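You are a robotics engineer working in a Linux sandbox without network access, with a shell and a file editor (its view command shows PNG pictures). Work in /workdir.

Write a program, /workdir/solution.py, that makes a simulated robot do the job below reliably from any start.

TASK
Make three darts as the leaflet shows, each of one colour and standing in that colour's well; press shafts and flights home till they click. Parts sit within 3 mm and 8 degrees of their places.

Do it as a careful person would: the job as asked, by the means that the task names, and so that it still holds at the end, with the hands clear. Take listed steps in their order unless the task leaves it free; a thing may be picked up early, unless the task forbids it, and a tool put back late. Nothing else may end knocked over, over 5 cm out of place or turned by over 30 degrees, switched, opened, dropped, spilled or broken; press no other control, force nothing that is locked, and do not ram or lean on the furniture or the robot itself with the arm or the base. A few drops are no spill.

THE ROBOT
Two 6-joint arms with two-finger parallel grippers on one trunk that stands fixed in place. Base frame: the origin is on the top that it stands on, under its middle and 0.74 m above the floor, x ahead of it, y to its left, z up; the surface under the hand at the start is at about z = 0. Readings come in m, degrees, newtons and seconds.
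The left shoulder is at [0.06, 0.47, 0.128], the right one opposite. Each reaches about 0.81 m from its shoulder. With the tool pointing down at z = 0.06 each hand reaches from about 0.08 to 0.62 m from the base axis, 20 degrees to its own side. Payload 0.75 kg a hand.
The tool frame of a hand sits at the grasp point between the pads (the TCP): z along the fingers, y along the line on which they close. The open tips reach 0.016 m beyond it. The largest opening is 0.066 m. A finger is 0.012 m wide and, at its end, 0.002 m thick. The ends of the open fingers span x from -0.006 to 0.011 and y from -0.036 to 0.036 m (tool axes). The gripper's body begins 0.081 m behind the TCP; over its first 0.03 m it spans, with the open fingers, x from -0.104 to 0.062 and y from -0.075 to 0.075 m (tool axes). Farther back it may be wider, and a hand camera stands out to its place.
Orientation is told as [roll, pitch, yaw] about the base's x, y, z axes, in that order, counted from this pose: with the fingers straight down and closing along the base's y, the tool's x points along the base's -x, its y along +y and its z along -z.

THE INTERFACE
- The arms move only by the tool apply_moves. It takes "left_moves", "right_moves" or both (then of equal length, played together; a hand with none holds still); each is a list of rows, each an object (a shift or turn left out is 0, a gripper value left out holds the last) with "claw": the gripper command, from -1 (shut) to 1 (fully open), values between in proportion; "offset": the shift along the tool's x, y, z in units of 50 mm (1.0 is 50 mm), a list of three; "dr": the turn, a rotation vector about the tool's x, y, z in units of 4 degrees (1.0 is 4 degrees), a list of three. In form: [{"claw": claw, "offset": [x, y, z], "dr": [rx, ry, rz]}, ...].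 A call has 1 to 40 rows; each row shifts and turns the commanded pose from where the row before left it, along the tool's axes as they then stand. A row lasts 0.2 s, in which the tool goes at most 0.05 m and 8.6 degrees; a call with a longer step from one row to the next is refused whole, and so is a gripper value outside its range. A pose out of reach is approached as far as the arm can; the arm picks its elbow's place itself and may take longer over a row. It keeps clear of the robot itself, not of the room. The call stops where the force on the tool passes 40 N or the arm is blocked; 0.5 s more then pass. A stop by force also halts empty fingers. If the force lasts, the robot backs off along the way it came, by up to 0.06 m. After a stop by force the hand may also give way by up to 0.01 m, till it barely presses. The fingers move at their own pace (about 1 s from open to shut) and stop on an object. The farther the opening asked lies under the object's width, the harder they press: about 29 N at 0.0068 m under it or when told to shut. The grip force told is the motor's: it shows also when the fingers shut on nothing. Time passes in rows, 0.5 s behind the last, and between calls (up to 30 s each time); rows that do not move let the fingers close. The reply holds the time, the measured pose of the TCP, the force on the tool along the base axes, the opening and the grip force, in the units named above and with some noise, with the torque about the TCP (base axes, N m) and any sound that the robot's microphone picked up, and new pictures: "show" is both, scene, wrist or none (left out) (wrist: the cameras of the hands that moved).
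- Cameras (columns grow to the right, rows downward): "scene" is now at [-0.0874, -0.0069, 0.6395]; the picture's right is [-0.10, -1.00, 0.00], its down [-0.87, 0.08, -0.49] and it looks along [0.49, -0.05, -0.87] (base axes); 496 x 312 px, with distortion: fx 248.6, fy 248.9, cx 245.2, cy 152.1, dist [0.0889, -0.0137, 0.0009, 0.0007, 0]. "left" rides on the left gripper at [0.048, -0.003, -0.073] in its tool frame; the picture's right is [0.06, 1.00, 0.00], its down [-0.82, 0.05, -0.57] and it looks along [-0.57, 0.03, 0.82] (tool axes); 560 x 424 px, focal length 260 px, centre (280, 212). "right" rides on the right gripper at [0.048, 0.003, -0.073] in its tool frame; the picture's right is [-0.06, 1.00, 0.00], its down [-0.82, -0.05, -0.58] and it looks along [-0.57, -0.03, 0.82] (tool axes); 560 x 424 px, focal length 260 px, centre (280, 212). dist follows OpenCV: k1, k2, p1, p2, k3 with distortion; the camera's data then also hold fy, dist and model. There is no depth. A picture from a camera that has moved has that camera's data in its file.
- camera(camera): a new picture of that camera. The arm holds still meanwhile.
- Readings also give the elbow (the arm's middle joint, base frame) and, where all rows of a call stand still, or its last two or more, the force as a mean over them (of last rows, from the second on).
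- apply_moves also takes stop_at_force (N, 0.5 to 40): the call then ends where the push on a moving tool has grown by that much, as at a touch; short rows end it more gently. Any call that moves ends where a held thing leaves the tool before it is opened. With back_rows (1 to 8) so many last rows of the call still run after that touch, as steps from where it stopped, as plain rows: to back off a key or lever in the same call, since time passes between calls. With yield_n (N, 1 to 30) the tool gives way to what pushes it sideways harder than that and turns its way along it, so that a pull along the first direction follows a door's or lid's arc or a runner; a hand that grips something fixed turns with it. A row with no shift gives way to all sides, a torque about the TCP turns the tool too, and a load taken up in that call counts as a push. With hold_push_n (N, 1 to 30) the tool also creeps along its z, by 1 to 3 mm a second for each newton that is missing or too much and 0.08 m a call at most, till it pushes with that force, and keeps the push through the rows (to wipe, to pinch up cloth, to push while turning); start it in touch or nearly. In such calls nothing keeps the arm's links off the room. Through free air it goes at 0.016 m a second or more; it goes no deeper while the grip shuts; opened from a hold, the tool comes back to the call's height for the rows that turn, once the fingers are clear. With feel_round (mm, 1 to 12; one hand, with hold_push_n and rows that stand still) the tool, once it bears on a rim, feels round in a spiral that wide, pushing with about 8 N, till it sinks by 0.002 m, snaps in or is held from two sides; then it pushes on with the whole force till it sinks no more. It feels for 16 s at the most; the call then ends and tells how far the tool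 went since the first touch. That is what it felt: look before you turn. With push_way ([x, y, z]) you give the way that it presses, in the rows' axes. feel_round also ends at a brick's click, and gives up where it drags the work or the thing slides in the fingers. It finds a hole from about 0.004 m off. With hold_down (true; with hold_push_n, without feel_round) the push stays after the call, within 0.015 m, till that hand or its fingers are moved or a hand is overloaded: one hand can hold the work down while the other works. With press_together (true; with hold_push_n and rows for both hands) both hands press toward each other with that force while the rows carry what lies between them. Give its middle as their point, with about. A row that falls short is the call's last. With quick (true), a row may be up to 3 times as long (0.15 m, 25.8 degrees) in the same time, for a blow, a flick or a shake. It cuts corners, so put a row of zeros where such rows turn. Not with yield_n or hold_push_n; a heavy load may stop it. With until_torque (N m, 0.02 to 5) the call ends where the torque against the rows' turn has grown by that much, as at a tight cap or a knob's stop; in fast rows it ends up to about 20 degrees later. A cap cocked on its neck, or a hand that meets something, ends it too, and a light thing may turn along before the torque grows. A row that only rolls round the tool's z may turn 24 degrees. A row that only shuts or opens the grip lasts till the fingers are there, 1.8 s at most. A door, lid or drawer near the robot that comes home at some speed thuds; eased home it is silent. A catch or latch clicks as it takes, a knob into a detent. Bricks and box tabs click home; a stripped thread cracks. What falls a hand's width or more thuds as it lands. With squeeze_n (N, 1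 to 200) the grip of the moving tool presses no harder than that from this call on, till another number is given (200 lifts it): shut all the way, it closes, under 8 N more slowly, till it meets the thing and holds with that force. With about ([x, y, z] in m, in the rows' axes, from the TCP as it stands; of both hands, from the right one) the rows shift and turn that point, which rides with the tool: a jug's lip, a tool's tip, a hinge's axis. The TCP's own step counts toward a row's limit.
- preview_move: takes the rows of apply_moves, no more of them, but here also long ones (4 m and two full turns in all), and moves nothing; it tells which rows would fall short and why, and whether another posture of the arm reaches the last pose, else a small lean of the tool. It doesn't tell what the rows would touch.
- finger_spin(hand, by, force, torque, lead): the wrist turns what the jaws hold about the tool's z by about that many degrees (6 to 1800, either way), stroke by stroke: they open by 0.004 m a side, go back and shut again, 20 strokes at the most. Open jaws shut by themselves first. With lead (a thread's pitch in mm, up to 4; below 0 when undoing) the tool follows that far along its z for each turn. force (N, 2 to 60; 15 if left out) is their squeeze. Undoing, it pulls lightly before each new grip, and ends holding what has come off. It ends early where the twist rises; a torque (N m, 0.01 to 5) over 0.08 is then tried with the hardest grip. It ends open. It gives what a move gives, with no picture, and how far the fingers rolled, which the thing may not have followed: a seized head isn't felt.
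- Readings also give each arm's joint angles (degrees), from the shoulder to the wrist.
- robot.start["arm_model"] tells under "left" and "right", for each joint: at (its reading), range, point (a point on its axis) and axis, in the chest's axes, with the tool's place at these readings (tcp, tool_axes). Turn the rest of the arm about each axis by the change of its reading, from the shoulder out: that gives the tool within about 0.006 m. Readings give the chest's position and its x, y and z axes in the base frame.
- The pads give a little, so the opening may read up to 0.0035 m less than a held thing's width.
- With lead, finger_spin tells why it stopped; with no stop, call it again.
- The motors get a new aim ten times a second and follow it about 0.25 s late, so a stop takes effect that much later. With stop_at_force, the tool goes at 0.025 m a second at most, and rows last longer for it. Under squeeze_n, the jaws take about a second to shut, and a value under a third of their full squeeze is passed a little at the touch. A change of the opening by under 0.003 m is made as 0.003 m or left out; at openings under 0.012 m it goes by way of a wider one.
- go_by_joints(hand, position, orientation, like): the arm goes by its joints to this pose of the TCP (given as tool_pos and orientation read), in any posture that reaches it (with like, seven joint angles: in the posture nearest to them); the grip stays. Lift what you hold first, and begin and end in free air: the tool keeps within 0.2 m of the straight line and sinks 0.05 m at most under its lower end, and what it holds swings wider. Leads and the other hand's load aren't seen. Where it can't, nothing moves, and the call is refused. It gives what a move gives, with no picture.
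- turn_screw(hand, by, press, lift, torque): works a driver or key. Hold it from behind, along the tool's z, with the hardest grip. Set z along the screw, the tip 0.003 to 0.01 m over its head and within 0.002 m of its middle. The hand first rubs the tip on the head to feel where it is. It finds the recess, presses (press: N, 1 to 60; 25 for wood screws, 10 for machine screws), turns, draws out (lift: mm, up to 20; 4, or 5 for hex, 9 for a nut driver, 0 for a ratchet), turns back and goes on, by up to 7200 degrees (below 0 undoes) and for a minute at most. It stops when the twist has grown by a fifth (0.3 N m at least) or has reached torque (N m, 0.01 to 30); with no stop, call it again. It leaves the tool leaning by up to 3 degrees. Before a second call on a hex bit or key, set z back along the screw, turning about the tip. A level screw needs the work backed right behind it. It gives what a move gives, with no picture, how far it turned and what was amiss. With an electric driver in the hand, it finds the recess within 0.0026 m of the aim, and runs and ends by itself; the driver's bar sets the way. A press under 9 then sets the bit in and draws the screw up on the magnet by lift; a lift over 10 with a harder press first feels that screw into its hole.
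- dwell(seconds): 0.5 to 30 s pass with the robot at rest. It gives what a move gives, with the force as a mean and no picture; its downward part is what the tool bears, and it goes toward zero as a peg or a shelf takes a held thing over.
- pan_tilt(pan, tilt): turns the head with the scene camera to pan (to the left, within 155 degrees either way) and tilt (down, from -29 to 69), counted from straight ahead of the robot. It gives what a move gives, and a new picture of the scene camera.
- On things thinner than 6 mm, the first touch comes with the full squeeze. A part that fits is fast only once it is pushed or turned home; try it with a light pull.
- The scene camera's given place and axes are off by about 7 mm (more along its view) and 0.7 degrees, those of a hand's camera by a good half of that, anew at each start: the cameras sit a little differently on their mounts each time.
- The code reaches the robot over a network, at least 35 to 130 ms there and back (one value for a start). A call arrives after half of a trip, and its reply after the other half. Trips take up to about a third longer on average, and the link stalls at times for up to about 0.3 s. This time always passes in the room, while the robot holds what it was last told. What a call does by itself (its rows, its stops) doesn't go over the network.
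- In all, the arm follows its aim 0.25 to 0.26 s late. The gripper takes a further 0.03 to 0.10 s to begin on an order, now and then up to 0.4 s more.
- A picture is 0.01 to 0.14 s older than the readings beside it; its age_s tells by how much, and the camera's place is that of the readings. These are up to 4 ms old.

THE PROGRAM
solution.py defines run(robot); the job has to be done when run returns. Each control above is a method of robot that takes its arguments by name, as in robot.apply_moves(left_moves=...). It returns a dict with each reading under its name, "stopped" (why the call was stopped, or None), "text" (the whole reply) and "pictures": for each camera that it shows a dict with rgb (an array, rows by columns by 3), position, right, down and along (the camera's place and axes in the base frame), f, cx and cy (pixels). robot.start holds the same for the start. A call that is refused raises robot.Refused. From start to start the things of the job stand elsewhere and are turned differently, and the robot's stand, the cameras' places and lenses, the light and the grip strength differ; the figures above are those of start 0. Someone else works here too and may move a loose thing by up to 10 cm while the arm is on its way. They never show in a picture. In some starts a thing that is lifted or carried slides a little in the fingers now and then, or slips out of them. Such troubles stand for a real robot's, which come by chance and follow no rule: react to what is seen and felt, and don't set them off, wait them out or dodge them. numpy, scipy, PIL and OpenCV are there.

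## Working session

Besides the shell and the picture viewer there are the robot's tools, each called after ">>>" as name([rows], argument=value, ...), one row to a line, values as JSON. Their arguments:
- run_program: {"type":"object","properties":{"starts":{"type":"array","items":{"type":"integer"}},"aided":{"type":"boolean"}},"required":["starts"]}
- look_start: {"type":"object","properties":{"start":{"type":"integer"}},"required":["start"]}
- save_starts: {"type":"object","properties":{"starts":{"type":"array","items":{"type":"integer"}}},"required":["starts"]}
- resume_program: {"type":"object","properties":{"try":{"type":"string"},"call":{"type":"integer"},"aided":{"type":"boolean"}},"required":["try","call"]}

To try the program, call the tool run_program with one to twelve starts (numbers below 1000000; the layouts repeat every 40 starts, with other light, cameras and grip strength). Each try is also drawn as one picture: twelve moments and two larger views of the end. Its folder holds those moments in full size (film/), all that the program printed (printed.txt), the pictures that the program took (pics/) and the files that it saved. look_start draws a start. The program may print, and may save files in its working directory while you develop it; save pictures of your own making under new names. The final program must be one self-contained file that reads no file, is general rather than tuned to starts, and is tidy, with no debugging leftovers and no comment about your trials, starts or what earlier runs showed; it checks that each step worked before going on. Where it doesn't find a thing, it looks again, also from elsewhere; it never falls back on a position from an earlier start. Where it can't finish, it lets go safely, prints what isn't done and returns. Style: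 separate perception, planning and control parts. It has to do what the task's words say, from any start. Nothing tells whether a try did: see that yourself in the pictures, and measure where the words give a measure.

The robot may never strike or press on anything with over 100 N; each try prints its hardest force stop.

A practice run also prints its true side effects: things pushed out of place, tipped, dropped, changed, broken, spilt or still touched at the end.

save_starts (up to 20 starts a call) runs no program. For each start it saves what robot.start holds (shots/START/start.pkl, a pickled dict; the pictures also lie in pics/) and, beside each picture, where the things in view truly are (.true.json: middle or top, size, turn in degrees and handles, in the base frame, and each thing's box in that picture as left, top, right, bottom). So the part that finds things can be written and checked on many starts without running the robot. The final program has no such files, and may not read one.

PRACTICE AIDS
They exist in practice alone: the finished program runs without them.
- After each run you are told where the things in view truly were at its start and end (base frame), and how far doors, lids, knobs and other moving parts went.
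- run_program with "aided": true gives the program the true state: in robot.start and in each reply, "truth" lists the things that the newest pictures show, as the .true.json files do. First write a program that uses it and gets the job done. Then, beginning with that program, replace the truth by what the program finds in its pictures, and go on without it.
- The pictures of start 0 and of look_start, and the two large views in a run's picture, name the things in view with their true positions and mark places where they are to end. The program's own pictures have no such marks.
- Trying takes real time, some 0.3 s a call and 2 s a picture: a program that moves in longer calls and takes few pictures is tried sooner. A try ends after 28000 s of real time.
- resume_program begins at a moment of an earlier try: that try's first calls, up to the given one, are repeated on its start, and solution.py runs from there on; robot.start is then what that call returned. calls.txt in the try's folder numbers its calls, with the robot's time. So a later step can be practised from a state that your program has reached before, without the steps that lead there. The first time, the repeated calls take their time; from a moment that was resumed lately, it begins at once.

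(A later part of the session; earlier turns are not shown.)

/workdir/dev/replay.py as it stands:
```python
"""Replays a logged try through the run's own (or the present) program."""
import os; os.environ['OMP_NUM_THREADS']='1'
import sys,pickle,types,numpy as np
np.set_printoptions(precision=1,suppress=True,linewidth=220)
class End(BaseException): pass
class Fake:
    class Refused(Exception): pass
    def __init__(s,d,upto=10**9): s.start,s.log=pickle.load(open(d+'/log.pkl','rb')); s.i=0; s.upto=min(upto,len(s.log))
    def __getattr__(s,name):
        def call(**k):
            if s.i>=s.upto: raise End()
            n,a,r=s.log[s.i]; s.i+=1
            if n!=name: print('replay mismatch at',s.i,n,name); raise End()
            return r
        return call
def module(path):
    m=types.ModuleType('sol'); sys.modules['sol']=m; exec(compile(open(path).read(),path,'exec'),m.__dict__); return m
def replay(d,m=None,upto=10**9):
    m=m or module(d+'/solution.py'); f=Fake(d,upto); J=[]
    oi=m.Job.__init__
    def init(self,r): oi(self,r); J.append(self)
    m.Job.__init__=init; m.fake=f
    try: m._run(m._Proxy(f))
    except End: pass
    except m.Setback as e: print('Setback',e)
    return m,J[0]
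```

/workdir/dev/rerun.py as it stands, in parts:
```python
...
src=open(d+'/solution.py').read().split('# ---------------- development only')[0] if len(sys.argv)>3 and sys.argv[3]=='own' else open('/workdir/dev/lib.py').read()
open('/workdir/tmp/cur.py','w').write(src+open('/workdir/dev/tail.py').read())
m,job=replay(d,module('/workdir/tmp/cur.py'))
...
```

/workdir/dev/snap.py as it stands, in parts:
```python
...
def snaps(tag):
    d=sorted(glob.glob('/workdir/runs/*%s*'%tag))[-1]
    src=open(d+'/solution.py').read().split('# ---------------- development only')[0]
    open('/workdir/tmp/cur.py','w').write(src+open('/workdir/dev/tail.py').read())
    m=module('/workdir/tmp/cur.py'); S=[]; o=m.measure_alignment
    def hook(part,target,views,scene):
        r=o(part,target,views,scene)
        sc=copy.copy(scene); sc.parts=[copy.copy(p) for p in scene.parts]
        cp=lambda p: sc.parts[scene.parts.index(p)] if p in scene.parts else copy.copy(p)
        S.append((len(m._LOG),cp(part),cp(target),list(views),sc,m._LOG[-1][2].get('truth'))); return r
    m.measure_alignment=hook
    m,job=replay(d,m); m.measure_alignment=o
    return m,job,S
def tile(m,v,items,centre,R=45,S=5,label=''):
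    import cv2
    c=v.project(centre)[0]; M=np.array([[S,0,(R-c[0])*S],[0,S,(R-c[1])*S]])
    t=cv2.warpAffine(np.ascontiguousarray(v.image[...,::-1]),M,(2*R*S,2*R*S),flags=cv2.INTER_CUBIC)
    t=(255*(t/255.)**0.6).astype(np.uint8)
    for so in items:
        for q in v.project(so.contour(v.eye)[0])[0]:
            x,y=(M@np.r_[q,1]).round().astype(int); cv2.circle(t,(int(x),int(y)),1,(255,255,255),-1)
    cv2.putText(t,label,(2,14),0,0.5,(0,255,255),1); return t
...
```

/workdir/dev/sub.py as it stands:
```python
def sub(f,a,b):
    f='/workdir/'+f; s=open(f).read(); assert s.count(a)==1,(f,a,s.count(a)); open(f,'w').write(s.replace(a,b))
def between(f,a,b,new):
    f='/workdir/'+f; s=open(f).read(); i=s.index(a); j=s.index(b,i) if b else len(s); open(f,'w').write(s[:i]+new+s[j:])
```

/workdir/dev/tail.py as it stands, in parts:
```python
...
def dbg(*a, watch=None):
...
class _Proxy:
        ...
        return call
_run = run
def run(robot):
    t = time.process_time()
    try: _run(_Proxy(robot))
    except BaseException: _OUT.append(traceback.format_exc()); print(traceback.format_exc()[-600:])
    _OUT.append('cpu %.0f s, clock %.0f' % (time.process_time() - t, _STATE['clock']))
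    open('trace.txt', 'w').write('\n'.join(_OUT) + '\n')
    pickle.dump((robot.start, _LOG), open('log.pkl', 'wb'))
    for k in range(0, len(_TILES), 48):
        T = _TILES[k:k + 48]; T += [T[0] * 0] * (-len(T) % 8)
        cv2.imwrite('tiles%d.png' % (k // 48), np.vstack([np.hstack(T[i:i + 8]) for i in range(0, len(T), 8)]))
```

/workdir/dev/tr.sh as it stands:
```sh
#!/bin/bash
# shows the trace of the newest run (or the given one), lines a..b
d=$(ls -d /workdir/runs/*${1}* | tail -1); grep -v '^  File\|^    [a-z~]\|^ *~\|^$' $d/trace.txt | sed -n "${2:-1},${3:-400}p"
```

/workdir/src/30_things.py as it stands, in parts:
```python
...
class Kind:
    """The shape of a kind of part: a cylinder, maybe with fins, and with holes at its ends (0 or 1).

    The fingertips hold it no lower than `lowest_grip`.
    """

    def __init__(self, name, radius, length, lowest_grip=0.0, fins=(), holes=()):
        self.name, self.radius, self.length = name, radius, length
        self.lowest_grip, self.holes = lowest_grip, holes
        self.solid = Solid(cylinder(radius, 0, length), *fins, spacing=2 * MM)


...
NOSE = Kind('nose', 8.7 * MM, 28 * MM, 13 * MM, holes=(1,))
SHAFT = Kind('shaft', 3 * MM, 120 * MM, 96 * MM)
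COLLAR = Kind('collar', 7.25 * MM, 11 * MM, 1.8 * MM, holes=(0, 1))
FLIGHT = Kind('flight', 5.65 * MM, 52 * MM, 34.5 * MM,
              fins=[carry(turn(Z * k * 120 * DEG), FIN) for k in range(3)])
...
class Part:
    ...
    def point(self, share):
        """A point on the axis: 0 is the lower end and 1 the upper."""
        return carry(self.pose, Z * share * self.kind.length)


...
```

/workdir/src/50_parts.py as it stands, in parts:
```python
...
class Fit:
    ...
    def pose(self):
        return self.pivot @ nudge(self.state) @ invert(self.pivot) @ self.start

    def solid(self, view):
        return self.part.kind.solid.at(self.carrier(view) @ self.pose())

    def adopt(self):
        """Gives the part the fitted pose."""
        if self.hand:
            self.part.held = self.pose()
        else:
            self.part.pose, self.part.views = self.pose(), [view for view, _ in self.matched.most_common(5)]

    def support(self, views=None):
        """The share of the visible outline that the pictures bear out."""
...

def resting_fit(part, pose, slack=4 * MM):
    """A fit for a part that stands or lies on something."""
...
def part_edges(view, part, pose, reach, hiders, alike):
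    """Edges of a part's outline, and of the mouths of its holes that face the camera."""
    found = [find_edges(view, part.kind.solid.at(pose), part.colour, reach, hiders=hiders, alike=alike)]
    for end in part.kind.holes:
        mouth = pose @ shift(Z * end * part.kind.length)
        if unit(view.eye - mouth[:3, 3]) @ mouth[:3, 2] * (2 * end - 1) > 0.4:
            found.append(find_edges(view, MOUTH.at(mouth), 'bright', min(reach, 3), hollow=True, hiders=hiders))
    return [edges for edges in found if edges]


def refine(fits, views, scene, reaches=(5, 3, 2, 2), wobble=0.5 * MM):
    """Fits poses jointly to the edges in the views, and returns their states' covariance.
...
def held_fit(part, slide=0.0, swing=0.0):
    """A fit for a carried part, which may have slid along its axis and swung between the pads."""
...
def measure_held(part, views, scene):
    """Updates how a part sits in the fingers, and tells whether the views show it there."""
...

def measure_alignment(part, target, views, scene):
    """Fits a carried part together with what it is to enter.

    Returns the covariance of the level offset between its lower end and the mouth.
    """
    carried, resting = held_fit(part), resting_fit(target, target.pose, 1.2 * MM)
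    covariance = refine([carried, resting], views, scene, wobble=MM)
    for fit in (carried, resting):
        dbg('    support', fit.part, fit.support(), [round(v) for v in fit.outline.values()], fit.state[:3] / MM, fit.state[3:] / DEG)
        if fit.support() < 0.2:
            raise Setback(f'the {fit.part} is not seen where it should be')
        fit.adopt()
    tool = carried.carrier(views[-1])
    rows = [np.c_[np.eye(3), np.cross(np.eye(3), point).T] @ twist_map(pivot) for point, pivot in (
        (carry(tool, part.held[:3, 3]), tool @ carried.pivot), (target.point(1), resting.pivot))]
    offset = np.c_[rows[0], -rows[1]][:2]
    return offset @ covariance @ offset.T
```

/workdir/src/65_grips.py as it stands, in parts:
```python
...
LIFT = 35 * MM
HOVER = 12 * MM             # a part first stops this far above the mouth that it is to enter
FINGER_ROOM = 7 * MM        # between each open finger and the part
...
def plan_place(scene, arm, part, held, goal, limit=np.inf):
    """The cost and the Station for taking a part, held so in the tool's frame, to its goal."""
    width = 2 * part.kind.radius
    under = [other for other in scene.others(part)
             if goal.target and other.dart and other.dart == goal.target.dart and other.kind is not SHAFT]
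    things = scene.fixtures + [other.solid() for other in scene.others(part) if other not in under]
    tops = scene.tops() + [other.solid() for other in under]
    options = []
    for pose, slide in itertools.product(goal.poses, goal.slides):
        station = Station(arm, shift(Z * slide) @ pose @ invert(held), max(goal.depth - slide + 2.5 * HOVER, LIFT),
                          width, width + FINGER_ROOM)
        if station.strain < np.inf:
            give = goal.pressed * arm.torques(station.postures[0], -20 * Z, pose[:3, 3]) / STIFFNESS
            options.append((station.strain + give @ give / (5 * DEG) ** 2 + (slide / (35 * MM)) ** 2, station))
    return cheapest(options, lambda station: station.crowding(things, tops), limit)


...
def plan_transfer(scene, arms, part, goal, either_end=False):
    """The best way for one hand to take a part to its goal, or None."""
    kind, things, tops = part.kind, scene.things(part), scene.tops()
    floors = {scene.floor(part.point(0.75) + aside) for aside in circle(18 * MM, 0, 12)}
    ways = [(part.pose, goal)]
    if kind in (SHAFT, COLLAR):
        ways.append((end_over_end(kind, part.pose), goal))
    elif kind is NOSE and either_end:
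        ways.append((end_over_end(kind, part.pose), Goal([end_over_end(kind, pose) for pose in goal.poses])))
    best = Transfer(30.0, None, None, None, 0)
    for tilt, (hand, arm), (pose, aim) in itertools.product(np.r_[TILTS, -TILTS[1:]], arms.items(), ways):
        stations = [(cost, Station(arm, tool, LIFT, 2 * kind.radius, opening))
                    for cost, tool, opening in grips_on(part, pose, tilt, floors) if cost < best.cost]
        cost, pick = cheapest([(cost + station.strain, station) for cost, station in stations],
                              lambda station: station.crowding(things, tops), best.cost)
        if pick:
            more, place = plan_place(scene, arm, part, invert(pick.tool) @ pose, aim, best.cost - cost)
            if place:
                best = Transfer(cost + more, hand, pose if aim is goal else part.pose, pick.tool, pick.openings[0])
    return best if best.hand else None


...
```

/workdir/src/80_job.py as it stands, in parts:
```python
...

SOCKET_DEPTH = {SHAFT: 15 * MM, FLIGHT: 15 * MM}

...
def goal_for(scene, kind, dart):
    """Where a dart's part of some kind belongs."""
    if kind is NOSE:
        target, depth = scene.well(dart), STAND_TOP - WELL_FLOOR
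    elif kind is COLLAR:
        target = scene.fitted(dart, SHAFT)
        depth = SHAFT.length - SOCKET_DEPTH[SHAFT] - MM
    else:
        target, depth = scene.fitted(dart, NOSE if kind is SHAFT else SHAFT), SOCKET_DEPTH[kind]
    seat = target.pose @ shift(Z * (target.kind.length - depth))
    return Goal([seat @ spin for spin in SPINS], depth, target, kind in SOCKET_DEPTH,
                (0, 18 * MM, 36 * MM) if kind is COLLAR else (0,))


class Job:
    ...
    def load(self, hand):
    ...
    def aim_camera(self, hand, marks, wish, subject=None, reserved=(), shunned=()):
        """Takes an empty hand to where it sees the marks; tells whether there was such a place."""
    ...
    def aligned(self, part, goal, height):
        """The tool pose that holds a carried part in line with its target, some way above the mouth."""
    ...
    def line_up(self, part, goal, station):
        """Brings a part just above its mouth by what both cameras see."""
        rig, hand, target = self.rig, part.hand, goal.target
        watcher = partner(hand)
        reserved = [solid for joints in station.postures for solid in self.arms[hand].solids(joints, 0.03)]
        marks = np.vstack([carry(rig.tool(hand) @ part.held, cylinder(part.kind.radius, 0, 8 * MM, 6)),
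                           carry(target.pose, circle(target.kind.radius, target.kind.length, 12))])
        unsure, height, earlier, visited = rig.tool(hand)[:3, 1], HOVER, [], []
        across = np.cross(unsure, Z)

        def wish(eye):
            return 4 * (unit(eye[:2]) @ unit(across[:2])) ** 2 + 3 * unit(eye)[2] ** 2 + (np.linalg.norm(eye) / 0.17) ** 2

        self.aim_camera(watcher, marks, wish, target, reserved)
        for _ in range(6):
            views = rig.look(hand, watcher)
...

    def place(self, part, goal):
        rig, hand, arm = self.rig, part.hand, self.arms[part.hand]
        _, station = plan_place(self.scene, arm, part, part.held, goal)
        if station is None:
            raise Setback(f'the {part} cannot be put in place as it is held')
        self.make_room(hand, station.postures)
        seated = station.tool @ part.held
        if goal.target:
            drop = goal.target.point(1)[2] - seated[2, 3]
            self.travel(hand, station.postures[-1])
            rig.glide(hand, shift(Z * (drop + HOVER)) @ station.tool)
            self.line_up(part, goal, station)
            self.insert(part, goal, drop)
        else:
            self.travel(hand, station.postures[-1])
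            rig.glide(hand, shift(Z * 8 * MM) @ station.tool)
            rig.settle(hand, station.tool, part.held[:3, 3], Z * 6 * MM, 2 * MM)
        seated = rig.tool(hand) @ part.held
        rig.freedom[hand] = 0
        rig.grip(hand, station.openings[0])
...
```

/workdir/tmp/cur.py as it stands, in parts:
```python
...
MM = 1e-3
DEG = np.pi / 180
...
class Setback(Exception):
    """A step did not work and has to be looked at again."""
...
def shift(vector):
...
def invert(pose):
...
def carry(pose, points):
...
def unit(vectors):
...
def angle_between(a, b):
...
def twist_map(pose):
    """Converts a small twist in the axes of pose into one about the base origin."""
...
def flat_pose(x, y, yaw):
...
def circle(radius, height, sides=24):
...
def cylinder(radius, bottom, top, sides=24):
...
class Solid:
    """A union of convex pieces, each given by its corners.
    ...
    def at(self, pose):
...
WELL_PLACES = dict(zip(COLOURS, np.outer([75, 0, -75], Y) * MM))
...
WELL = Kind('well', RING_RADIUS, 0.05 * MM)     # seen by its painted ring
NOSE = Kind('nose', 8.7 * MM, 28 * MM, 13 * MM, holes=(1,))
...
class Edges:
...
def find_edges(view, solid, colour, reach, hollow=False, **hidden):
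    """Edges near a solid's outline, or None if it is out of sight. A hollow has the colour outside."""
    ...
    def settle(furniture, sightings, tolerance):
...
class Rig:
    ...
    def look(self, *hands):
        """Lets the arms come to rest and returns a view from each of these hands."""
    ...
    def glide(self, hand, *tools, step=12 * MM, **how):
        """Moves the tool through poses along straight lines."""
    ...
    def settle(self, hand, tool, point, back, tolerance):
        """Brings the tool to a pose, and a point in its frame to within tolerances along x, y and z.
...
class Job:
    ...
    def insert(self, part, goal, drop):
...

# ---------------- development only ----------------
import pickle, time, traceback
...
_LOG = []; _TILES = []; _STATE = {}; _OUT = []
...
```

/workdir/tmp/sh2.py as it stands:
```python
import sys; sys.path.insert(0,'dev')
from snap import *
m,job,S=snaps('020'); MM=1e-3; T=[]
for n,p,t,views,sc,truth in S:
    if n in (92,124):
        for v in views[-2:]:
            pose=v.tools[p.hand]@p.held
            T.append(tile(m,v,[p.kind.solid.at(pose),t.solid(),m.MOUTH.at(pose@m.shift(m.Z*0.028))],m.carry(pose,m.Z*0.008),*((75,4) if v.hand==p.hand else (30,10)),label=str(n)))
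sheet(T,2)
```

View /workdir/tmp/a.png

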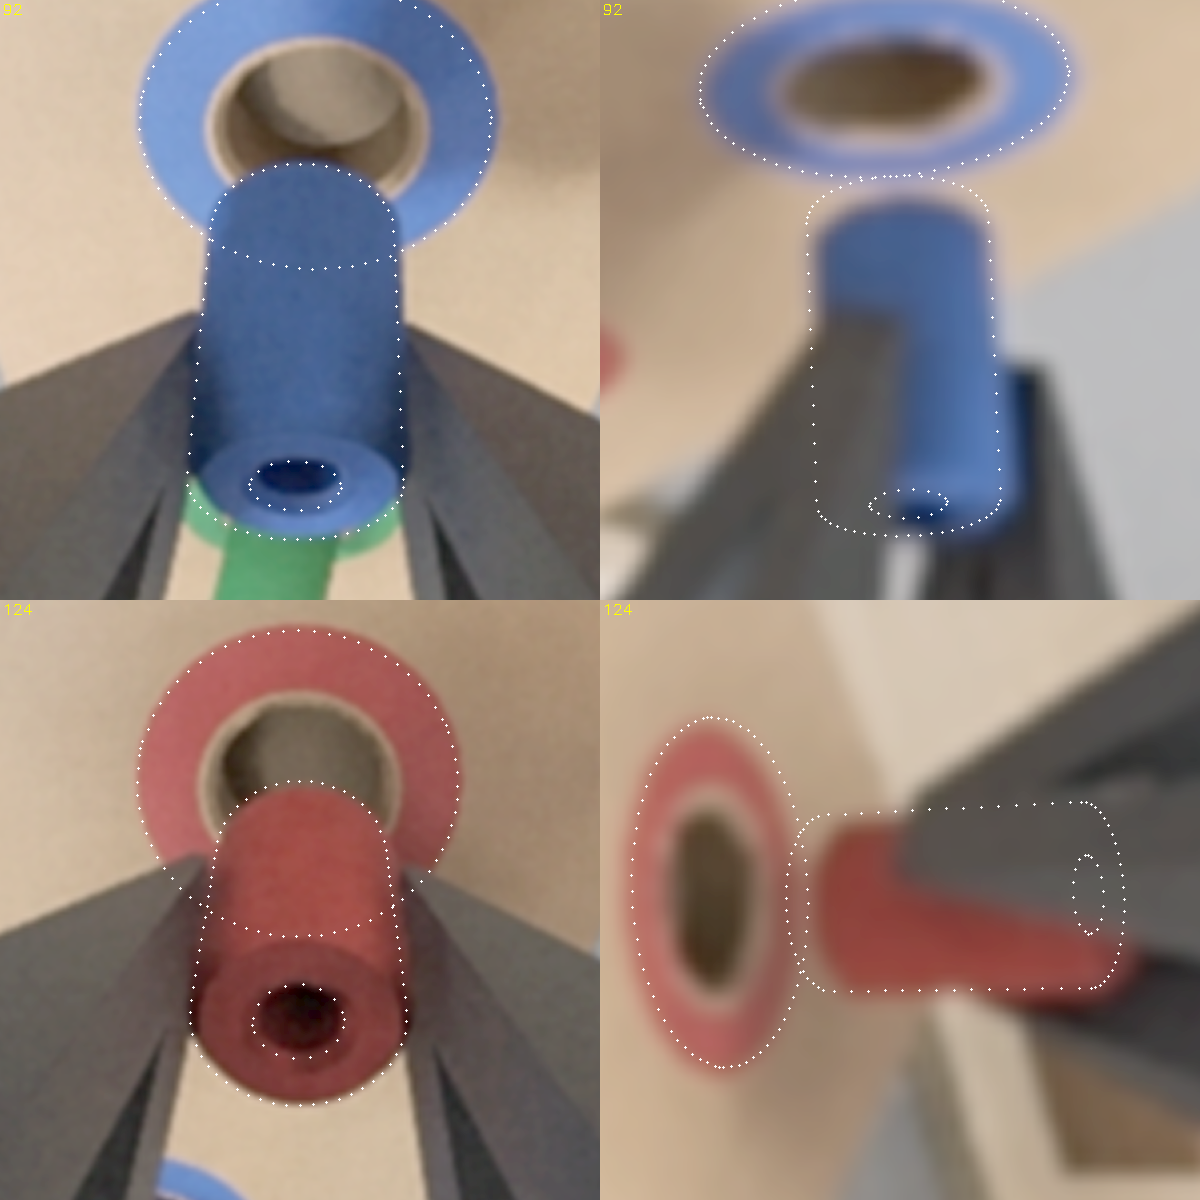

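```bash
cd /workdir && cat > tmp/e.py <<'E'
from sub import *
f='src/30_things.py'
sub(f,'''    The fingertips hold it no lower than `lowest_grip`.
    """

    def __init__(self, name, radius, length, lowest_grip=0.0, fins=(), holes=()):
        self.name, self.radius, self.length = name, radius, length
        self.lowest_grip, self.holes = lowest_grip, holes
        self.solid = Solid(cylinder(radius, 0, length), *fins, spacing=2 * MM)
''','''    The fingertips hold it no lower than `lowest_grip`, and its colour begins above a dark `plug`.
    """

    def __init__(self, name, radius, length, lowest_grip=0.0, fins=(), holes=(), plug=0.0):
        self.name, self.radius, self.length = name, radius, length
        self.lowest_grip, self.holes, self.plug = lowest_grip, holes, plug
        self.solid = Solid(cylinder(radius, 0, length), *fins, spacing=2 * MM)
        self.painted = Solid(cylinder(radius, plug, length), *fins, spacing=2 * MM)
''')
sub(f,"120 * MM, 96 * MM)","120 * MM, 96 * MM, plug=12 * MM)")
f='src/50_parts.py'
sub(f,"found = [find_edges(view, part.kind.solid.at(pose),","found = [find_edges(view, part.kind.painted.at(pose),")
between(f,"def measure_alignment(",None,'''class Alignment:
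    """A carried part and what it is to enter, fitted together to all the views taken of them."""

    def __init__(self, part, target, scene):
        self.part, self.target, self.scene = part, target, scene
        self.fits = [held_fit(part), resting_fit(target, target.pose, 1.2 * MM)]
        self.views = []

    def add(self, views):
        """Updates both poses, and returns the covariance of the level offset between end and mouth."""
        self.views += views
        covariance = refine(self.fits, self.views, self.scene, wobble=MM)
        for fit in self.fits:
            dbg('    support', fit.part, fit.support(views), [round(v) for v in fit.outline.values()], fit.state[:3] / MM, fit.state[3:] / DEG)
            if fit.support(views) < 0.3:
                raise Setback(f'the {fit.part} is not seen where it should be')
            fit.adopt()
        tool = views[-1].tools[self.part.hand]
        rows = [np.c_[np.eye(3), np.cross(np.eye(3), point).T] @ twist_map(pivot) for point, pivot in (
            (carry(tool, self.part.held[:3, 3]), tool @ self.fits[0].pivot),
            (self.target.point(1), self.fits[1].pivot))]
        offset = np.c_[rows[0], -rows[1]][:2]
        return offset @ covariance @ offset.T


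''')
f='src/65_grips.py'
sub(f,"HOVER = 12 * MM ","HOVER = 27 * MM ")
sub(f,"2.5 * HOVER","HOVER")
sub(f,"if kind in (SHAFT, COLLAR):","if kind is COLLAR:")
f='src/80_job.py'
sub(f,"SHAFT: 15 * MM, FLIGHT","SHAFT: 12 * MM, FLIGHT")
sub(f,"            rig.glide(hand, shift(Z * (drop + HOVER)) @ station.tool)\n","")
between(f,"        unsure, height, earlier","    def place(",'''        across, height, visited = np.cross(rig.tool(hand)[:3, 1], Z), HOVER, []

        def wish(eye):
            return 4 * (unit(eye[:2]) @ unit(across[:2])) ** 2 + 3 * unit(eye)[2] ** 2 + (np.linalg.norm(eye) / 0.17) ** 2

        self.aim_camera(watcher, marks, wish, target, reserved)
        views = rig.look(hand, watcher)
        if not measure_held(part, views, self.scene):
            raise Setback(f'the {part} is not seen in the fingers')
        alignment = Alignment(part, target, self.scene)
        for _ in range(6):
            variances, directions = np.linalg.eigh(alignment.add(views))
            offset = carry(rig.tool(hand), part.held[:3, 3]) - target.point(1)
            lean = angle_between((rig.tool(hand) @ part.held)[:3, 2], target.pose[:3, 2])
            dbg('  line up', offset / MM, 'lean %.1f' % (lean / DEG), 'sd', np.sqrt(variances) / MM, watch=(part, target, views))
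            if height < HOVER and variances[1] > (0.5 * MM) ** 2 and len(visited) < 2:
                across = directions[:, 1]
                visited.append(rig.joints[watcher])
                self.aim_camera(watcher, marks, wish, target, reserved, visited)
            elif height < HOVER and np.linalg.norm(offset[:2]) < 0.8 * MM and lean < 2.5 * DEG:
                return
            else:
                height = 4 * MM if lean < 5 * DEG else HOVER
                rig.settle(hand, self.aligned(part, goal, height), part.held[:3, 3], Z * 8 * MM, np.array([0.55, 0.55, 2]) * MM)
            views = rig.look(hand, watcher)

''')
f='dev/tail.py'
sub(f,"_run = run\n",'''class _P(pickle.Pickler):
    def persistent_id(self, o):
        if isinstance(o, type) and globals().get(o.__name__) is o: return o.__name__
        if isinstance(o, Kind): return o.name.upper()
        if isinstance(o, _Proxy): return 'robot'
class _U(pickle.Unpickler):
    def persistent_load(self, n): return _STATE['robot'] if n == 'robot' else globals()[n]
def _save(*state):
    if 'robot' in _STATE: _P(open('state%d.pkl' % len(_LOG), 'wb')).dump(state); dbg('saved', len(_LOG))
def _load(tag, n):
    import glob
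    return _U(open(glob.glob('/workdir/runs/*%s*/state%d.pkl' % (tag, n))[0], 'rb')).load()
_run = run
''')
sub(f,"try: _run(_Proxy(robot))","_STATE['robot'] = _Proxy(robot)\n    try: _run(_STATE['robot'])")
E
PYTHONPATH=dev python tmp/e.py
cat > tmp/cap.py <<'E'

def capture(job, part, goal, offsets, depth, wiggle=2*MM):
    rig, hand = job.rig, part.hand; arm = job.arms[hand]
    def end(): return (carry(rig.tool(hand), part.held[:3, 3]) - goal.target.point(1)) / MM
    base = job.aligned(part, goal, 0)
    for off in offsets:
        n = len(_OUT); t = shift(np.r_[off, 0] * MM) @ base
        rig.settle(hand, shift(Z * 3 * MM) @ t, part.held[:3, 3], Z * 8 * MM, np.array([0.6, 0.6, 2]) * MM); del _OUT[n:]
        a = end(); text = rig.glide(hand, shift(-Z * depth) @ t, step=2.5 * MM, freedom=0); b = end(); f = rig.reply[hand + '_contact_force']; c = None
        if b[2] > -depth / MM + 3 and wiggle:
            text += rig.glide(hand, *[shift(p - Z * depth) @ t for p in list(circle(wiggle, 0, 8)) + [0 * Z]], freedom=0); c = end()
        dbg(off, 'from', a, 'to', b, f, 'wig', c, 'click' in text)
        rig.glide(hand, shift(Z * 8 * MM) @ t, freedom=0)
_ins = Job.insert
def _insert(self, part, goal, drop):
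    _save(self, part, goal, drop)
    capture(self, part, goal, [(0, 0)] + [(s * d, 0) for s in (1, -1) for d in (1, 1.7, 2.4, 3.2)] + [(0, s * d) for s in (1, -1) for d in (1, 1.7, 2.4, 3.2)], 7 * MM)
    raise Setback('done')
Job.insert = _insert
E
cat dev/tail.py tmp/cap.py > tmp/tl.py; dev/build.sh sol tmp/tl.py
```

```text
(no output)
```

>>> run_program(starts=[7], aided=true)

```text
start 7: the program ran to its end; ended at 256 s after 168 calls; force stops 0; side effects: dt tip green is still touched; picture: runs/021_start7/film.png
truly, at the start (base frame, m): dart stand middle [0.299, -0.002, 0.016], turned -82.0 degrees; red dart nose middle [0.211, 0.289, 0.023], turned 94.0 degrees; brass collar middle [0.412, 0.097, 0.006], turned -40.0 degrees; blue dart nose middle [0.383, 0.361, 0.023], turned 157.0 degrees; green dart nose middle [0.199, 0.013, 0.014], turned 62.0 degrees; brass collar middle [0.272, -0.396, 0.007], turned 4.0 degrees; red dart shaft middle [0.379, 0.195, 0.071], turned -91.0 degrees; red dart flight middle [0.208, -0.278, 0.023], turned -28.0 degrees; blue dart shaft middle [0.381, 0.324, 0.071], turned -91.0 degrees; blue dart flight middle [0.419, -0.145, 0.014], turned 46.0 degrees; green dart shaft middle [0.38, 0.259, 0.071], turned -91.0 degrees; green dart flight middle [0.354, -0.325, 0.023], turned -76.0 degrees; shaft board middle [0.32, 0.261, 0.017], turned -91.0 degrees; flight board middle [0.312, -0.271, 0.011], turned -91.0 degrees; dart leaflet middle [0.562, -0.009, 0.133], turned -91.0 degrees
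truly, at the end (base frame, m): dart stand middle [0.298, -0.004, 0.016], turned -83.0 degrees; red dart nose middle [0.211, 0.289, 0.023], turned 94.0 degrees; brass collar middle [0.412, 0.097, 0.006], turned -40.0 degrees; brass collar middle [0.215, -0.189, 0.015], turned -10.0 degrees; green dart nose middle [0.306, -0.082, 0.051], turned 65.0 degrees; brass collar middle [0.272, -0.396, 0.007], turned 4.0 degrees; red dart shaft middle [0.379, 0.195, 0.071], turned -91.0 degrees; red dart flight middle [0.208, -0.278, 0.023], turned -28.0 degrees; blue dart shaft middle [0.381, 0.324, 0.071], turned -91.0 degrees; blue dart flight middle [0.419, -0.145, 0.014], turned 46.0 degrees; green dart shaft middle [0.38, 0.259, 0.071], turned -91.0 degrees; green dart flight middle [0.354, -0.325, 0.023], turned -76.0 degrees; flight board middle [0.312, -0.271, 0.011], turned -91.0 degrees; dart leaflet middle [0.562, -0.009, 0.133], turned -91.0 degrees; shaft board middle [0.32, 0.261, 0.017], turned -91.0 degrees
Traceback (most recent call last):
  File "solution.py", line 1859, in run
    try: _run(_STATE['robot'])
         ~~~~^^^^^^^^^^^^^^^^^
  File "solution.py", line 1800, in run
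    job.fit_part(kind, dart)
    ~~~~~~~~~~~~^^^^^^^^^^^^
  File "solution.py", line 1792, in fit_part
    self.place(part, goal)
    ~~~~~~~~~~^^^^^^^^^^^^
  File "solution.py", line 1734, in place
    self.insert(part, goal, drop)
    ~~~~~~~~~~~^^^^^^^^^^^^^^^^^^
  File "solution.py", line 1884, in _insert
    raise Setback('done')
<run_path>.Setback: done
```

```bash
cd /workdir && dev/tr.sh start7 6 | cut -c1-170
```

```text
  62  79.4    settle [-0.5 -1.4 -1.5]
  63  81.2    settle [0.9 1.4 0.4]
  64  83.0    settle [ 0.5 -0.  -1.4]
  65  84.2   grip 16.00 23.80
  67  85.4   travel right 2 [57.6 24.9 82.3 -0.1 72.   6.8]
  69  87.3   travel left 2 [-69.3   6.6 112.8 -32.1  28.9 -33.8]
  71  93.3     support green nose 0.81 [27, 12] [-0.1 -0.2 -0.4] [ 0.1  0.1 -0. ]
  71  93.3     support green well 0.98 [51, 29] [-0.9  0.9 -0.8] [ 0.2 -0.  -0. ]
  71  93.3   line up [ 4.2 -0.5 29.4] lean 1.0 sd [0.3 0.4] | err [-1.  -0.6 -3.3] t1 | err [-0.8 -0.9 -0.7] t0 REL [-0.2  0.3 -2.6]
  72  95.4    settle [-0.7 -0.7  3.7]
  73  97.2    settle [-1.2  0.3  2.2]
  74  99.0    settle [-1.4  0.7  1.8]
  75 100.8    settle [-0.7  0.8 -0.2]
  76 102.6    settle [-0.1  0.7  0. ]
  77 103.5     support green nose 0.93 [27, 12, 27] [ 0.3 -0.2 -0.3] [ 0.2  0.5 -0. ]
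  77 103.5     support green well 0.97 [51, 29, 38, 22] [-1.   0.4 -0.9] [ 0.2 -0.  -0. ]
  77 103.5   line up [-0.2  0.7  3.9] lean 0.5 sd [0.3 0.3] | err [-0.7 -1.  -3. ] t1 | err [-0.9 -1.5 -0.9] t0 REL [ 0.3  0.5 -2.1]
  77 103.5 saved 77
  79 107.0 (0, 0) from [ 0.1 -0.2  1.9] to [-0.   0.1 -5.1] [1.3, 1.4, 2.4] wig None False
  84 115.7 (1, 0) from [1.2 0.5 3.2] to [ 1.4 -0.1 -3.9] [0.2, -1.5, 7.4] wig [ 0.8 -0.1 -4.6] False
  91 127.9 (1.7, 0) from [ 2.2 -0.2  4.9] to [ 2.6  0.1 -3.2] [0.1, 1.1, 14.5] wig [ 1.1  0.3 -4.1] False
  97 138.5 (2.4, 0) from [ 2.2 -0.5  4.2] to [ 2.9  0.7 -2.7] [0.3, 1.7, 12.5] wig [ 2.9  1.2 -2.6] False
 102 147.1 (3.2, 0) from [ 2.9 -0.   4.3] to [ 3.6  1.2 -2.4] [-0.9, -0.7, 10.9] wig [ 3.8  1.5 -2.4] False
 110 160.5 (-1, 0) from [-1.6  0.3  3.8] to [-0.6  0.1 -6.5] [0.9, 2.1, 5.2] wig None False
 114 166.7 (-1.7, 0) from [-1.7 -0.1  3.1] to [-1.5  0.2 -6.7] [1.9, 0.3, 3.1] wig None False
 117 171.4 (-2.4, 0) from [-2.6  0.4  2.8] to [-1.7  0.3 -4.6] [0.9, 1.6, 7.3] wig None False
 123 181.2 (-3.2, 0) from [-3.8 -0.   2.8] to [-1.8 -0.5 -5.8] [1.4, 2.1, 3.8] wig None False
 128 189.8 (0, 1) from [0.1 0.6 3.1] to [ 0.9  1.4 -2.6] [0.4, 0.9, 14.3] wig [ 1.2  2.  -2.5] False
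 134 200.2 (0, 1.7) from [-0.6  1.9  3.9] to [-0.2  2.3 -2.7] [0.5, 0.2, 14.4] wig [-0.1  2.5 -2.6] False
 139 208.8 (0, 2.4) from [0.2 2.9 3.2] to [ 0.5  2.5 -2.5] [-0.3, -1.9, 13.7] wig [ 0.8  3.  -2.4] False
 143 215.6 (0, 3.2) from [0.1 3.2 3. ] to [ 0.5  3.5 -2.6] [1.1, 0.6, 13.2] wig [ 0.7  3.9 -2.5] False
 148 223.6 (0, -1) from [-0.  -0.8  5.2] to [-0.1 -1.3 -7. ] [1.1, 1.1, 3.4] wig None False
 156 237.1 (0, -1.7) from [ 0.1 -1.3  3. ] to [-0.6 -1.7 -7.1] [1.3, 1.0, 3.8] wig None False
 159 241.5 (0, -2.4) from [-0.4 -2.6  2.4] to [-0.7 -1.7 -7.7] [1.6, 1.8, 3.7] wig None False
 167 254.9 (0, -3.2) from [ 0.4 -3.9  2.7] to [-0.9 -2.1 -4.4] [0.4, 1.7, 5.8] wig None False
Traceback (most recent call last):
<run_path>.Setback: done
cpu 9 s, clock 256
```

```bash
cd /workdir && python - <<'E'
s=open('dev/snap.py').read()
i=s.index("    m=module("); j=s.index("def tile")
s=s[:i]+'''    m=module('/workdir/tmp/cur.py'); S=[]; o=m.Alignment.add
    def hook(self,views):
        r=o(self,views); scene=self.scene
        sc=copy.copy(scene); sc.parts=[copy.copy(p) for p in scene.parts]
        cp=lambda p: sc.parts[scene.parts.index(p)] if p in scene.parts else copy.copy(p)
        S.append((len(m._LOG),cp(self.part),cp(self.target),list(self.views),sc,m._LOG[-1][2].get('truth'))); return r
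    m.Alignment.add=hook
    m,job=replay(d,m); m.Alignment.add=o
    return m,job,S
'''+s[j:]
open('dev/snap.py','w').write(s)
E
sed -i "s/snaps('020')/snaps('021')/; s/in (92,124)/in (71,77)/" tmp/sh2.py; python tmp/sh2.py
```

```text
Traceback (most recent call last):
  File "/workdir/tmp/sh2.py", line 3, in <module>
    m,job,S=snaps('021'); MM=1e-3; T=[]
            ~~~~~^^^^^^^
  File "/workdir/dev/snap.py", line 16, in snaps
    m,job=replay(d,m); m.Alignment.add=o
          ~~~~~~^^^^^
  File "/workdir/dev/replay.py", line 23, in replay
    try: m._run(m._Proxy(f))
         ~~~~~~^^^^^^^^^^^^^
  File "/workdir/tmp/cur.py", line 1800, in run
    job.fit_part(kind, dart)
    ~~~~~~~~~~~~^^^^^^^^^^^^
  File "/workdir/tmp/cur.py", line 1792, in fit_part
    self.place(part, goal)
    ~~~~~~~~~~^^^^^^^^^^^^
  File "/workdir/tmp/cur.py", line 1747, in place
    views = rig.look(hand, partner(hand))
  File "/workdir/tmp/cur.py", line 1450, in look
    return [View(self.reply, hand, self.arms, self.gains[hand]) for hand in hands]
            ~~~~^^^^^^^^^^^^^^^^^^^^^^^^^^^^^^^^^^^^^^^^^^^^^^^
  File "/workdir/tmp/cur.py", line 483, in __init__
    picture = reply['pictures'][hand]
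              ~~~~~~~~~~~~~~~~~^^^^^^
KeyError: 'right'
```

View /workdir/tmp/a.png

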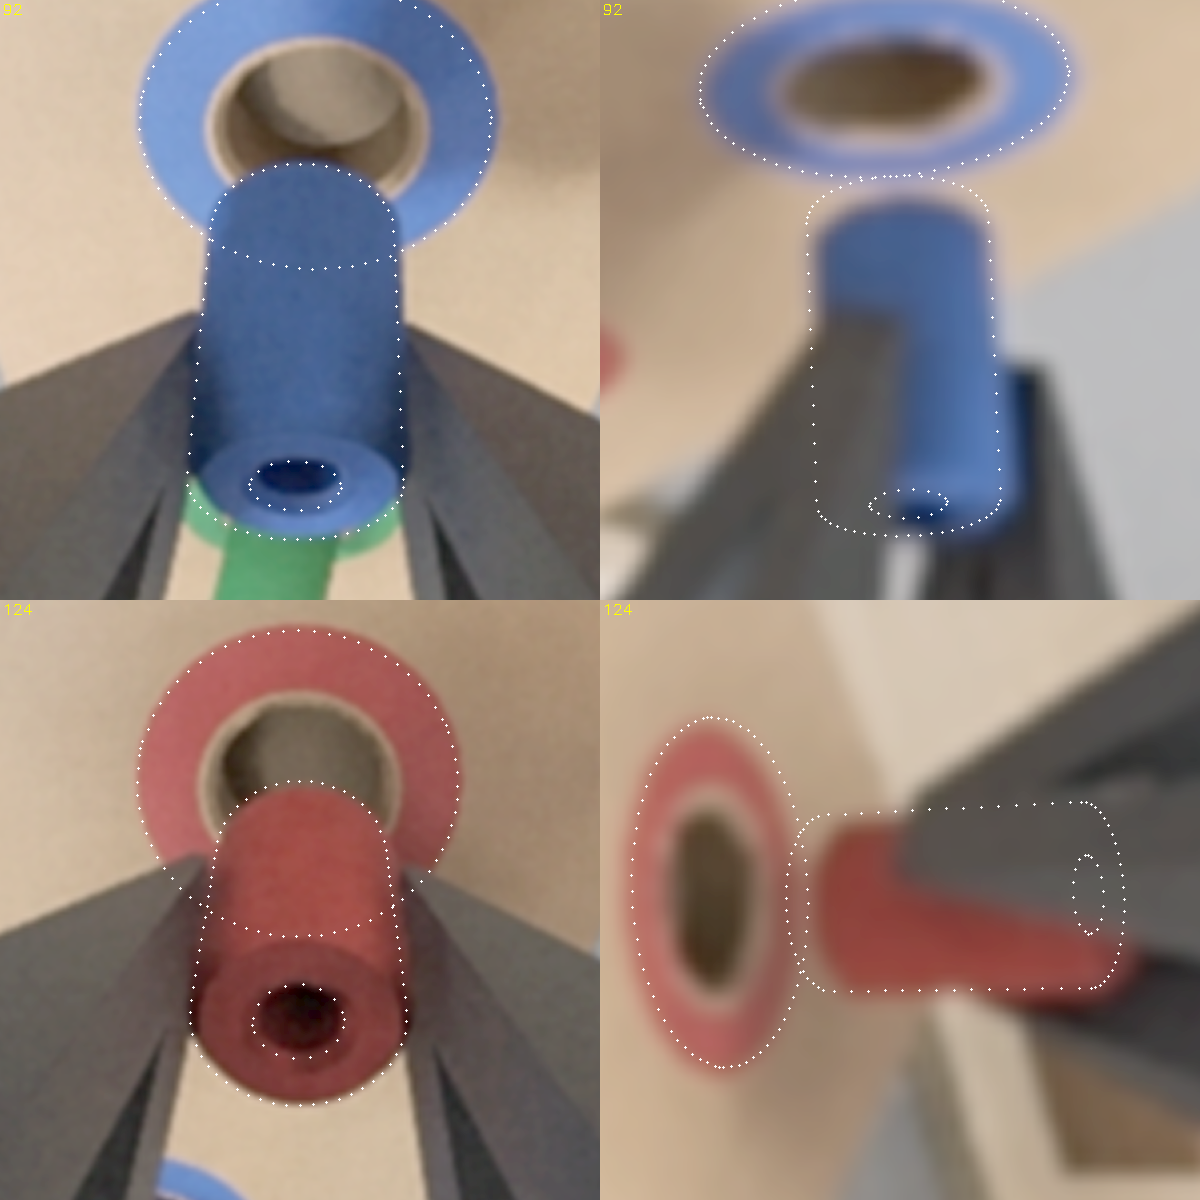

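```bash
cd /workdir && sed -i "s/except m.Setback as e: print('Setback',e)/except Exception as e: print('ended:',repr(e))/" dev/replay.py && sed -i 's/(75,4)/(80,3)/; s/(30,10)/(30,8)/; s/sheet(T,2)/sheet(T,4)/' tmp/sh2.py && rm tmp/a.png && python tmp/sh2.py
```

```text
ended: KeyError('right')
```

View /workdir/tmp/a.png

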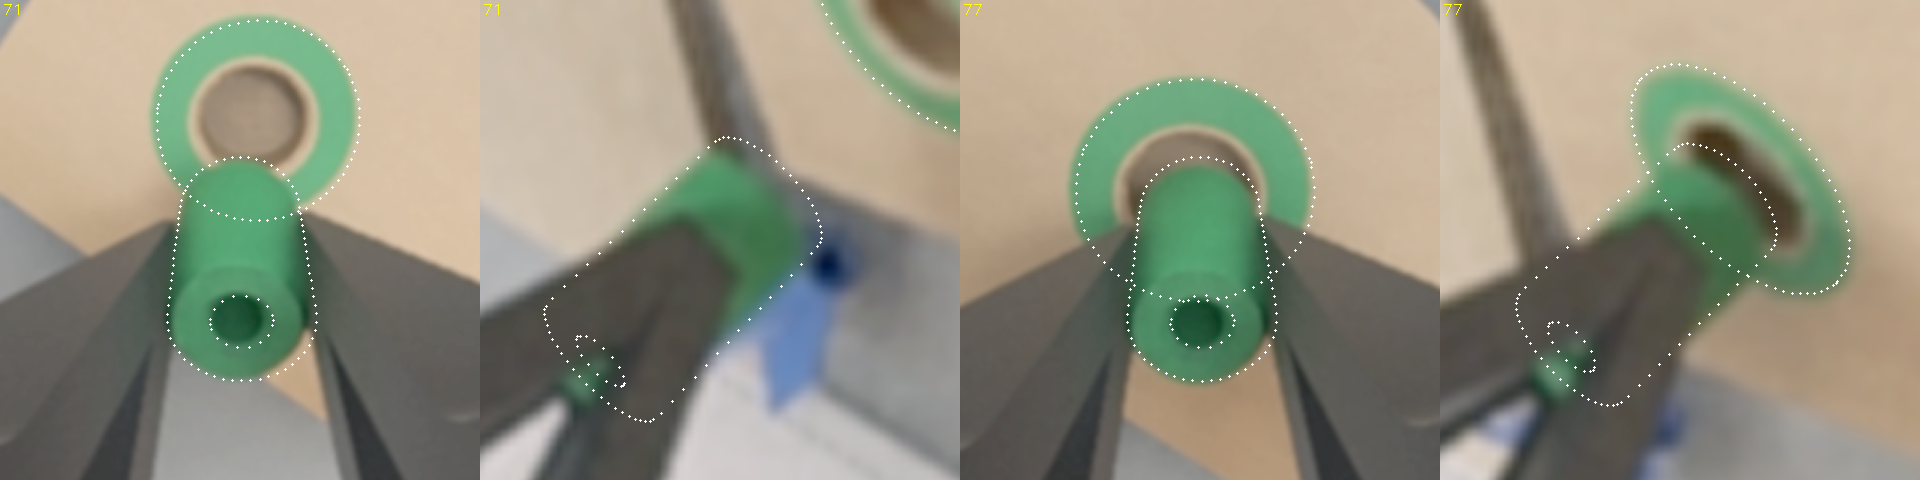

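```bash
cd /workdir && cat > tmp/sh.py <<'E'
import sys; sys.path.insert(0,'dev')
from snap import *
import snap,replay as rp,pickle
MM=1e-3
def old(tag):
    d=sorted(glob.glob('/workdir/runs/*%s*'%tag))[-1]
    src=open(d+'/solution.py').read().split('# ---------------- development only')[0]
    open('/workdir/tmp/cur.py','w').write(src+open('/workdir/dev/tail.py').read())
    m=module('/workdir/tmp/cur.py'); S=[]; o=m.measure_alignment
    def hook(part,target,views,scene):
        r=o(part,target,views,scene)
        sc=copy.copy(scene); sc.parts=[copy.copy(p) for p in scene.parts]
        cp=lambda p: sc.parts[scene.parts.index(p)] if p in scene.parts else copy.copy(p)
        S.append((len(m._LOG),cp(part),cp(target),list(views),sc,m._LOG[-1][2].get('truth'))); return r
    m.measure_alignment=hook; replay(d,m); return m,[s for s in S if s[0] in (70,92,124,131,102)]
m1,S1=old('020'); m2,_,S2=snaps('021')
def trial(R,rb,rt,mr,md):
    cost=[];rel=[]
    for m,S in ((m1,S1),(m2,S2[:1])):
      m.MOUTH=m.Solid(m.cylinder(mr*MM,-(md+0.02)*MM,-(md-0.02)*MM,16))
      m.WELL.painted=m.WELL.solid=m.Solid(m.cylinder(R*MM,0,0.05*MM,36),spacing=2*MM); m.NOSE.painted=m.NOSE.solid=m.Solid(np.vstack([m.circle(rb*MM,0),m.circle(rt*MM,0.028)]),spacing=2*MM)
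      for n,p,t,views,sc,truth in S:
        p=copy.copy(p); t=copy.copy(t); sc.parts=[q if q.hand is None else p for q in sc.parts]; views=views[-2:]
        T=[np.array(x['centre']) for x in truth if x['name']==p.colour+' dart nose'][0]
        W=[m.carry(m.flat_pose(*x['centre'][:2],(x['yaw']+90)*m.DEG),m.WELL_PLACES[t.colour]+m.Z*0.032) for x in truth if x['name']=='dart stand'][0]
        tool=views[-1].tools[p.hand]; err=lambda: (m.carry(tool@p.held,m.Z*0.014)-T)-(t.point(0)-W)
        p.held=m.invert(tool)@m.shift(-err())@tool@p.held
        rs=[]; o=m.robust_step
        def hook(rows,offsets,weights,state,spread,tol):
            st,c=o(rows,offsets,weights,state,spread,tol); e=offsets-rows@st; rs.append(((weights*np.minimum(e**2,1)).sum()/weights.sum(),(state+st)[12:])); return st,c
        m.robust_step=hook
        for _ in range(2):
            fits=[m.held_fit(p),m.resting_fit(t,t.pose,1.2*MM)]; m.refine(fits,views,sc,wobble=MM); [f.adopt() for f in fits]
        m.robust_step=o
        cost.append(rs[-1][0]); rel.append(np.r_[err()/MM,(t.point(0)-W)[2]/MM,rs[-1][1][2::3]])
    rel=np.array(rel); print(R,rb,rt,mr,md,'cost %.3f'%np.mean(cost),'rel,wellz,width',rel.mean(0).round(2).tolist(),'sd',rel.std(0).round(1).tolist())
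for a in eval(sys.argv[1]): trial(*a)
E
python tmp/sh.py "[(17.7,r,r,3.2,1) for r in (7.8,8,8.2,8.4,8.7)]+[(17.7,8,8.4,3.2,1),(17.7,8.4,8,3.2,1),(17.5,8.2,8.2,3.2,1),(17.9,8.2,8.2,3.2,1),(17.7,8.2,8.2,3.4,1),(17.7,8.2,8.2,3.2,0.3),(17.7,8.2,8.2,3.2,1.8)]"
```

```text
ended: Setback('the left hand cannot reach that far')
ended: KeyError('right')
17.7 7.8 7.8 3.2 1 cost 0.069 rel,wellz,width [-0.5, -0.6, -0.91, -0.02, 0.03, -0.09] sd [0.4, 0.5, 0.5, 0.3, 0.2, 0.0]
17.7 8 8 3.2 1 cost 0.070 rel,wellz,width [-0.58, -0.71, -1.14, 0.06, -0.04, -0.11] sd [0.4, 0.3, 0.7, 0.4, 0.2, 0.0]
17.7 8.2 8.2 3.2 1 cost 0.078 rel,wellz,width [-0.55, -0.71, -1.41, 0.07, -0.09, -0.13] sd [0.4, 0.3, 0.8, 0.5, 0.2, 0.0]
17.7 8.4 8.4 3.2 1 cost 0.088 rel,wellz,width [-0.66, -0.39, -1.53, 0.12, -0.13, -0.13] sd [0.4, 0.5, 1.0, 0.6, 0.2, 0.0]
17.7 8.7 8.7 3.2 1 cost 0.102 rel,wellz,width [-0.59, -0.38, -1.97, 0.17, -0.2, -0.16] sd [0.4, 0.4, 1.1, 0.7, 0.2, 0.0]
17.7 8 8.4 3.2 1 cost 0.089 rel,wellz,width [-0.57, -0.76, -1.71, 0.14, -0.14, -0.14] sd [0.3, 0.3, 1.0, 0.5, 0.2, 0.0]
17.7 8.4 8 3.2 1 cost 0.066 rel,wellz,width [-0.71, -0.33, -0.84, -0.02, -0.02, -0.11] sd [0.5, 0.5, 0.7, 0.4, 0.2, 0.0]
17.5 8.2 8.2 3.2 1 cost 0.099 rel,wellz,width [-0.66, -0.51, -1.58, 0.66, -0.0, -0.06] sd [0.4, 0.5, 1.0, 0.6, 0.2, 0.1]
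17.9 8.2 8.2 3.2 1 cost 0.071 rel,wellz,width [-0.54, -0.65, -1.04, -0.61, -0.16, -0.2] sd [0.4, 0.3, 0.7, 0.4, 0.2, 0.0]
17.7 8.2 8.2 3.4 1 cost 0.071 rel,wellz,width [-0.5, -0.68, -1.42, -0.43, 0.16, -0.1] sd [0.4, 0.3, 0.8, 0.4, 0.1, 0.0]
17.7 8.2 8.2 3.2 0.3 cost 0.069 rel,wellz,width [-0.7, -0.35, -0.77, -0.22, 0.14, -0.09] sd [0.5, 0.6, 0.6, 0.4, 0.3, 0.0]
17.7 8.2 8.2 3.2 1.8 cost 0.105 rel,wellz,width [-0.5, -0.65, -1.99, 0.39, -0.32, -0.15] sd [0.3, 0.6, 1.2, 0.6, 0.2, 0.0]
```

```bash
cd /workdir && python tmp/sh.py "[(17.7,rb,rt,mr,md) for rb,rt in ((8,8),(8.3,8),(8.6,8),(8,7.7),(8.4,7.7),(7.7,7.7),(8.4,7.4)) for mr,md in ((3.2,0),(3.2,0.6),(3.0,0.6))]" | sort -k7 -n | head -14
```

```text
ended: KeyError('right')
ended: Setback('the left hand cannot reach that far')
17.7 8.6 8 3.2 0 cost 0.057 rel,wellz,width [-0.86, -0.03, 0.08, -0.52, 0.33, -0.09] sd [0.6, 0.8, 0.7, 0.4, 0.3, 0.0]
17.7 8.4 7.7 3.2 0.6 cost 0.060 rel,wellz,width [-0.8, -0.04, 0.11, -0.31, 0.23, -0.08] sd [0.6, 0.7, 0.6, 0.3, 0.2, 0.0]
17.7 8.6 8 3.2 0.6 cost 0.060 rel,wellz,width [-0.77, -0.13, -0.35, -0.24, 0.12, -0.1] sd [0.5, 0.6, 0.5, 0.4, 0.2, 0.0]
17.7 8.3 8 3.2 0 cost 0.063 rel,wellz,width [-0.83, -0.07, -0.04, -0.48, 0.33, -0.08] sd [0.6, 0.8, 0.6, 0.4, 0.3, 0.0]
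17.7 8.3 8 3.2 0.6 cost 0.064 rel,wellz,width [-0.72, -0.23, -0.51, -0.19, 0.11, -0.09] sd [0.5, 0.6, 0.5, 0.4, 0.2, 0.0]
17.7 8 7.7 3.2 0.6 cost 0.065 rel,wellz,width [-0.7, -0.14, -0.09, -0.29, 0.23, -0.08] sd [0.6, 0.7, 0.6, 0.3, 0.2, 0.0]
17.7 8 8 3.2 0.6 cost 0.069 rel,wellz,width [-0.66, -0.34, -0.69, -0.15, 0.11, -0.09] sd [0.5, 0.6, 0.5, 0.4, 0.2, 0.0]
17.7 8 8 3.2 0 cost 0.070 rel,wellz,width [-0.76, -0.13, -0.2, -0.46, 0.32, -0.08] sd [0.6, 0.7, 0.6, 0.4, 0.3, 0.0]
17.7 7.7 7.7 3.2 0.6 cost 0.073 rel,wellz,width [-0.6, -0.25, -0.25, -0.3, 0.22, -0.08] sd [0.6, 0.7, 0.6, 0.3, 0.2, 0.0]
17.7 8.4 7.4 3.2 0.6 cost 0.074 rel,wellz,width [-0.88, -0.04, 0.54, -0.44, 0.35, -0.06] sd [0.7, 0.8, 0.9, 0.3, 0.2, 0.0]
17.7 8.4 7.7 3.0 0.6 cost 0.076 rel,wellz,width [-0.81, 0.01, 0.12, 0.22, -0.03, -0.11] sd [0.6, 0.7, 0.7, 0.5, 0.3, 0.0]
17.7 8.4 7.7 3.2 0 cost 0.076 rel,wellz,width [-0.85, 0.02, 0.47, -0.62, 0.44, -0.07] sd [0.7, 0.8, 0.8, 0.4, 0.3, 0.0]
```

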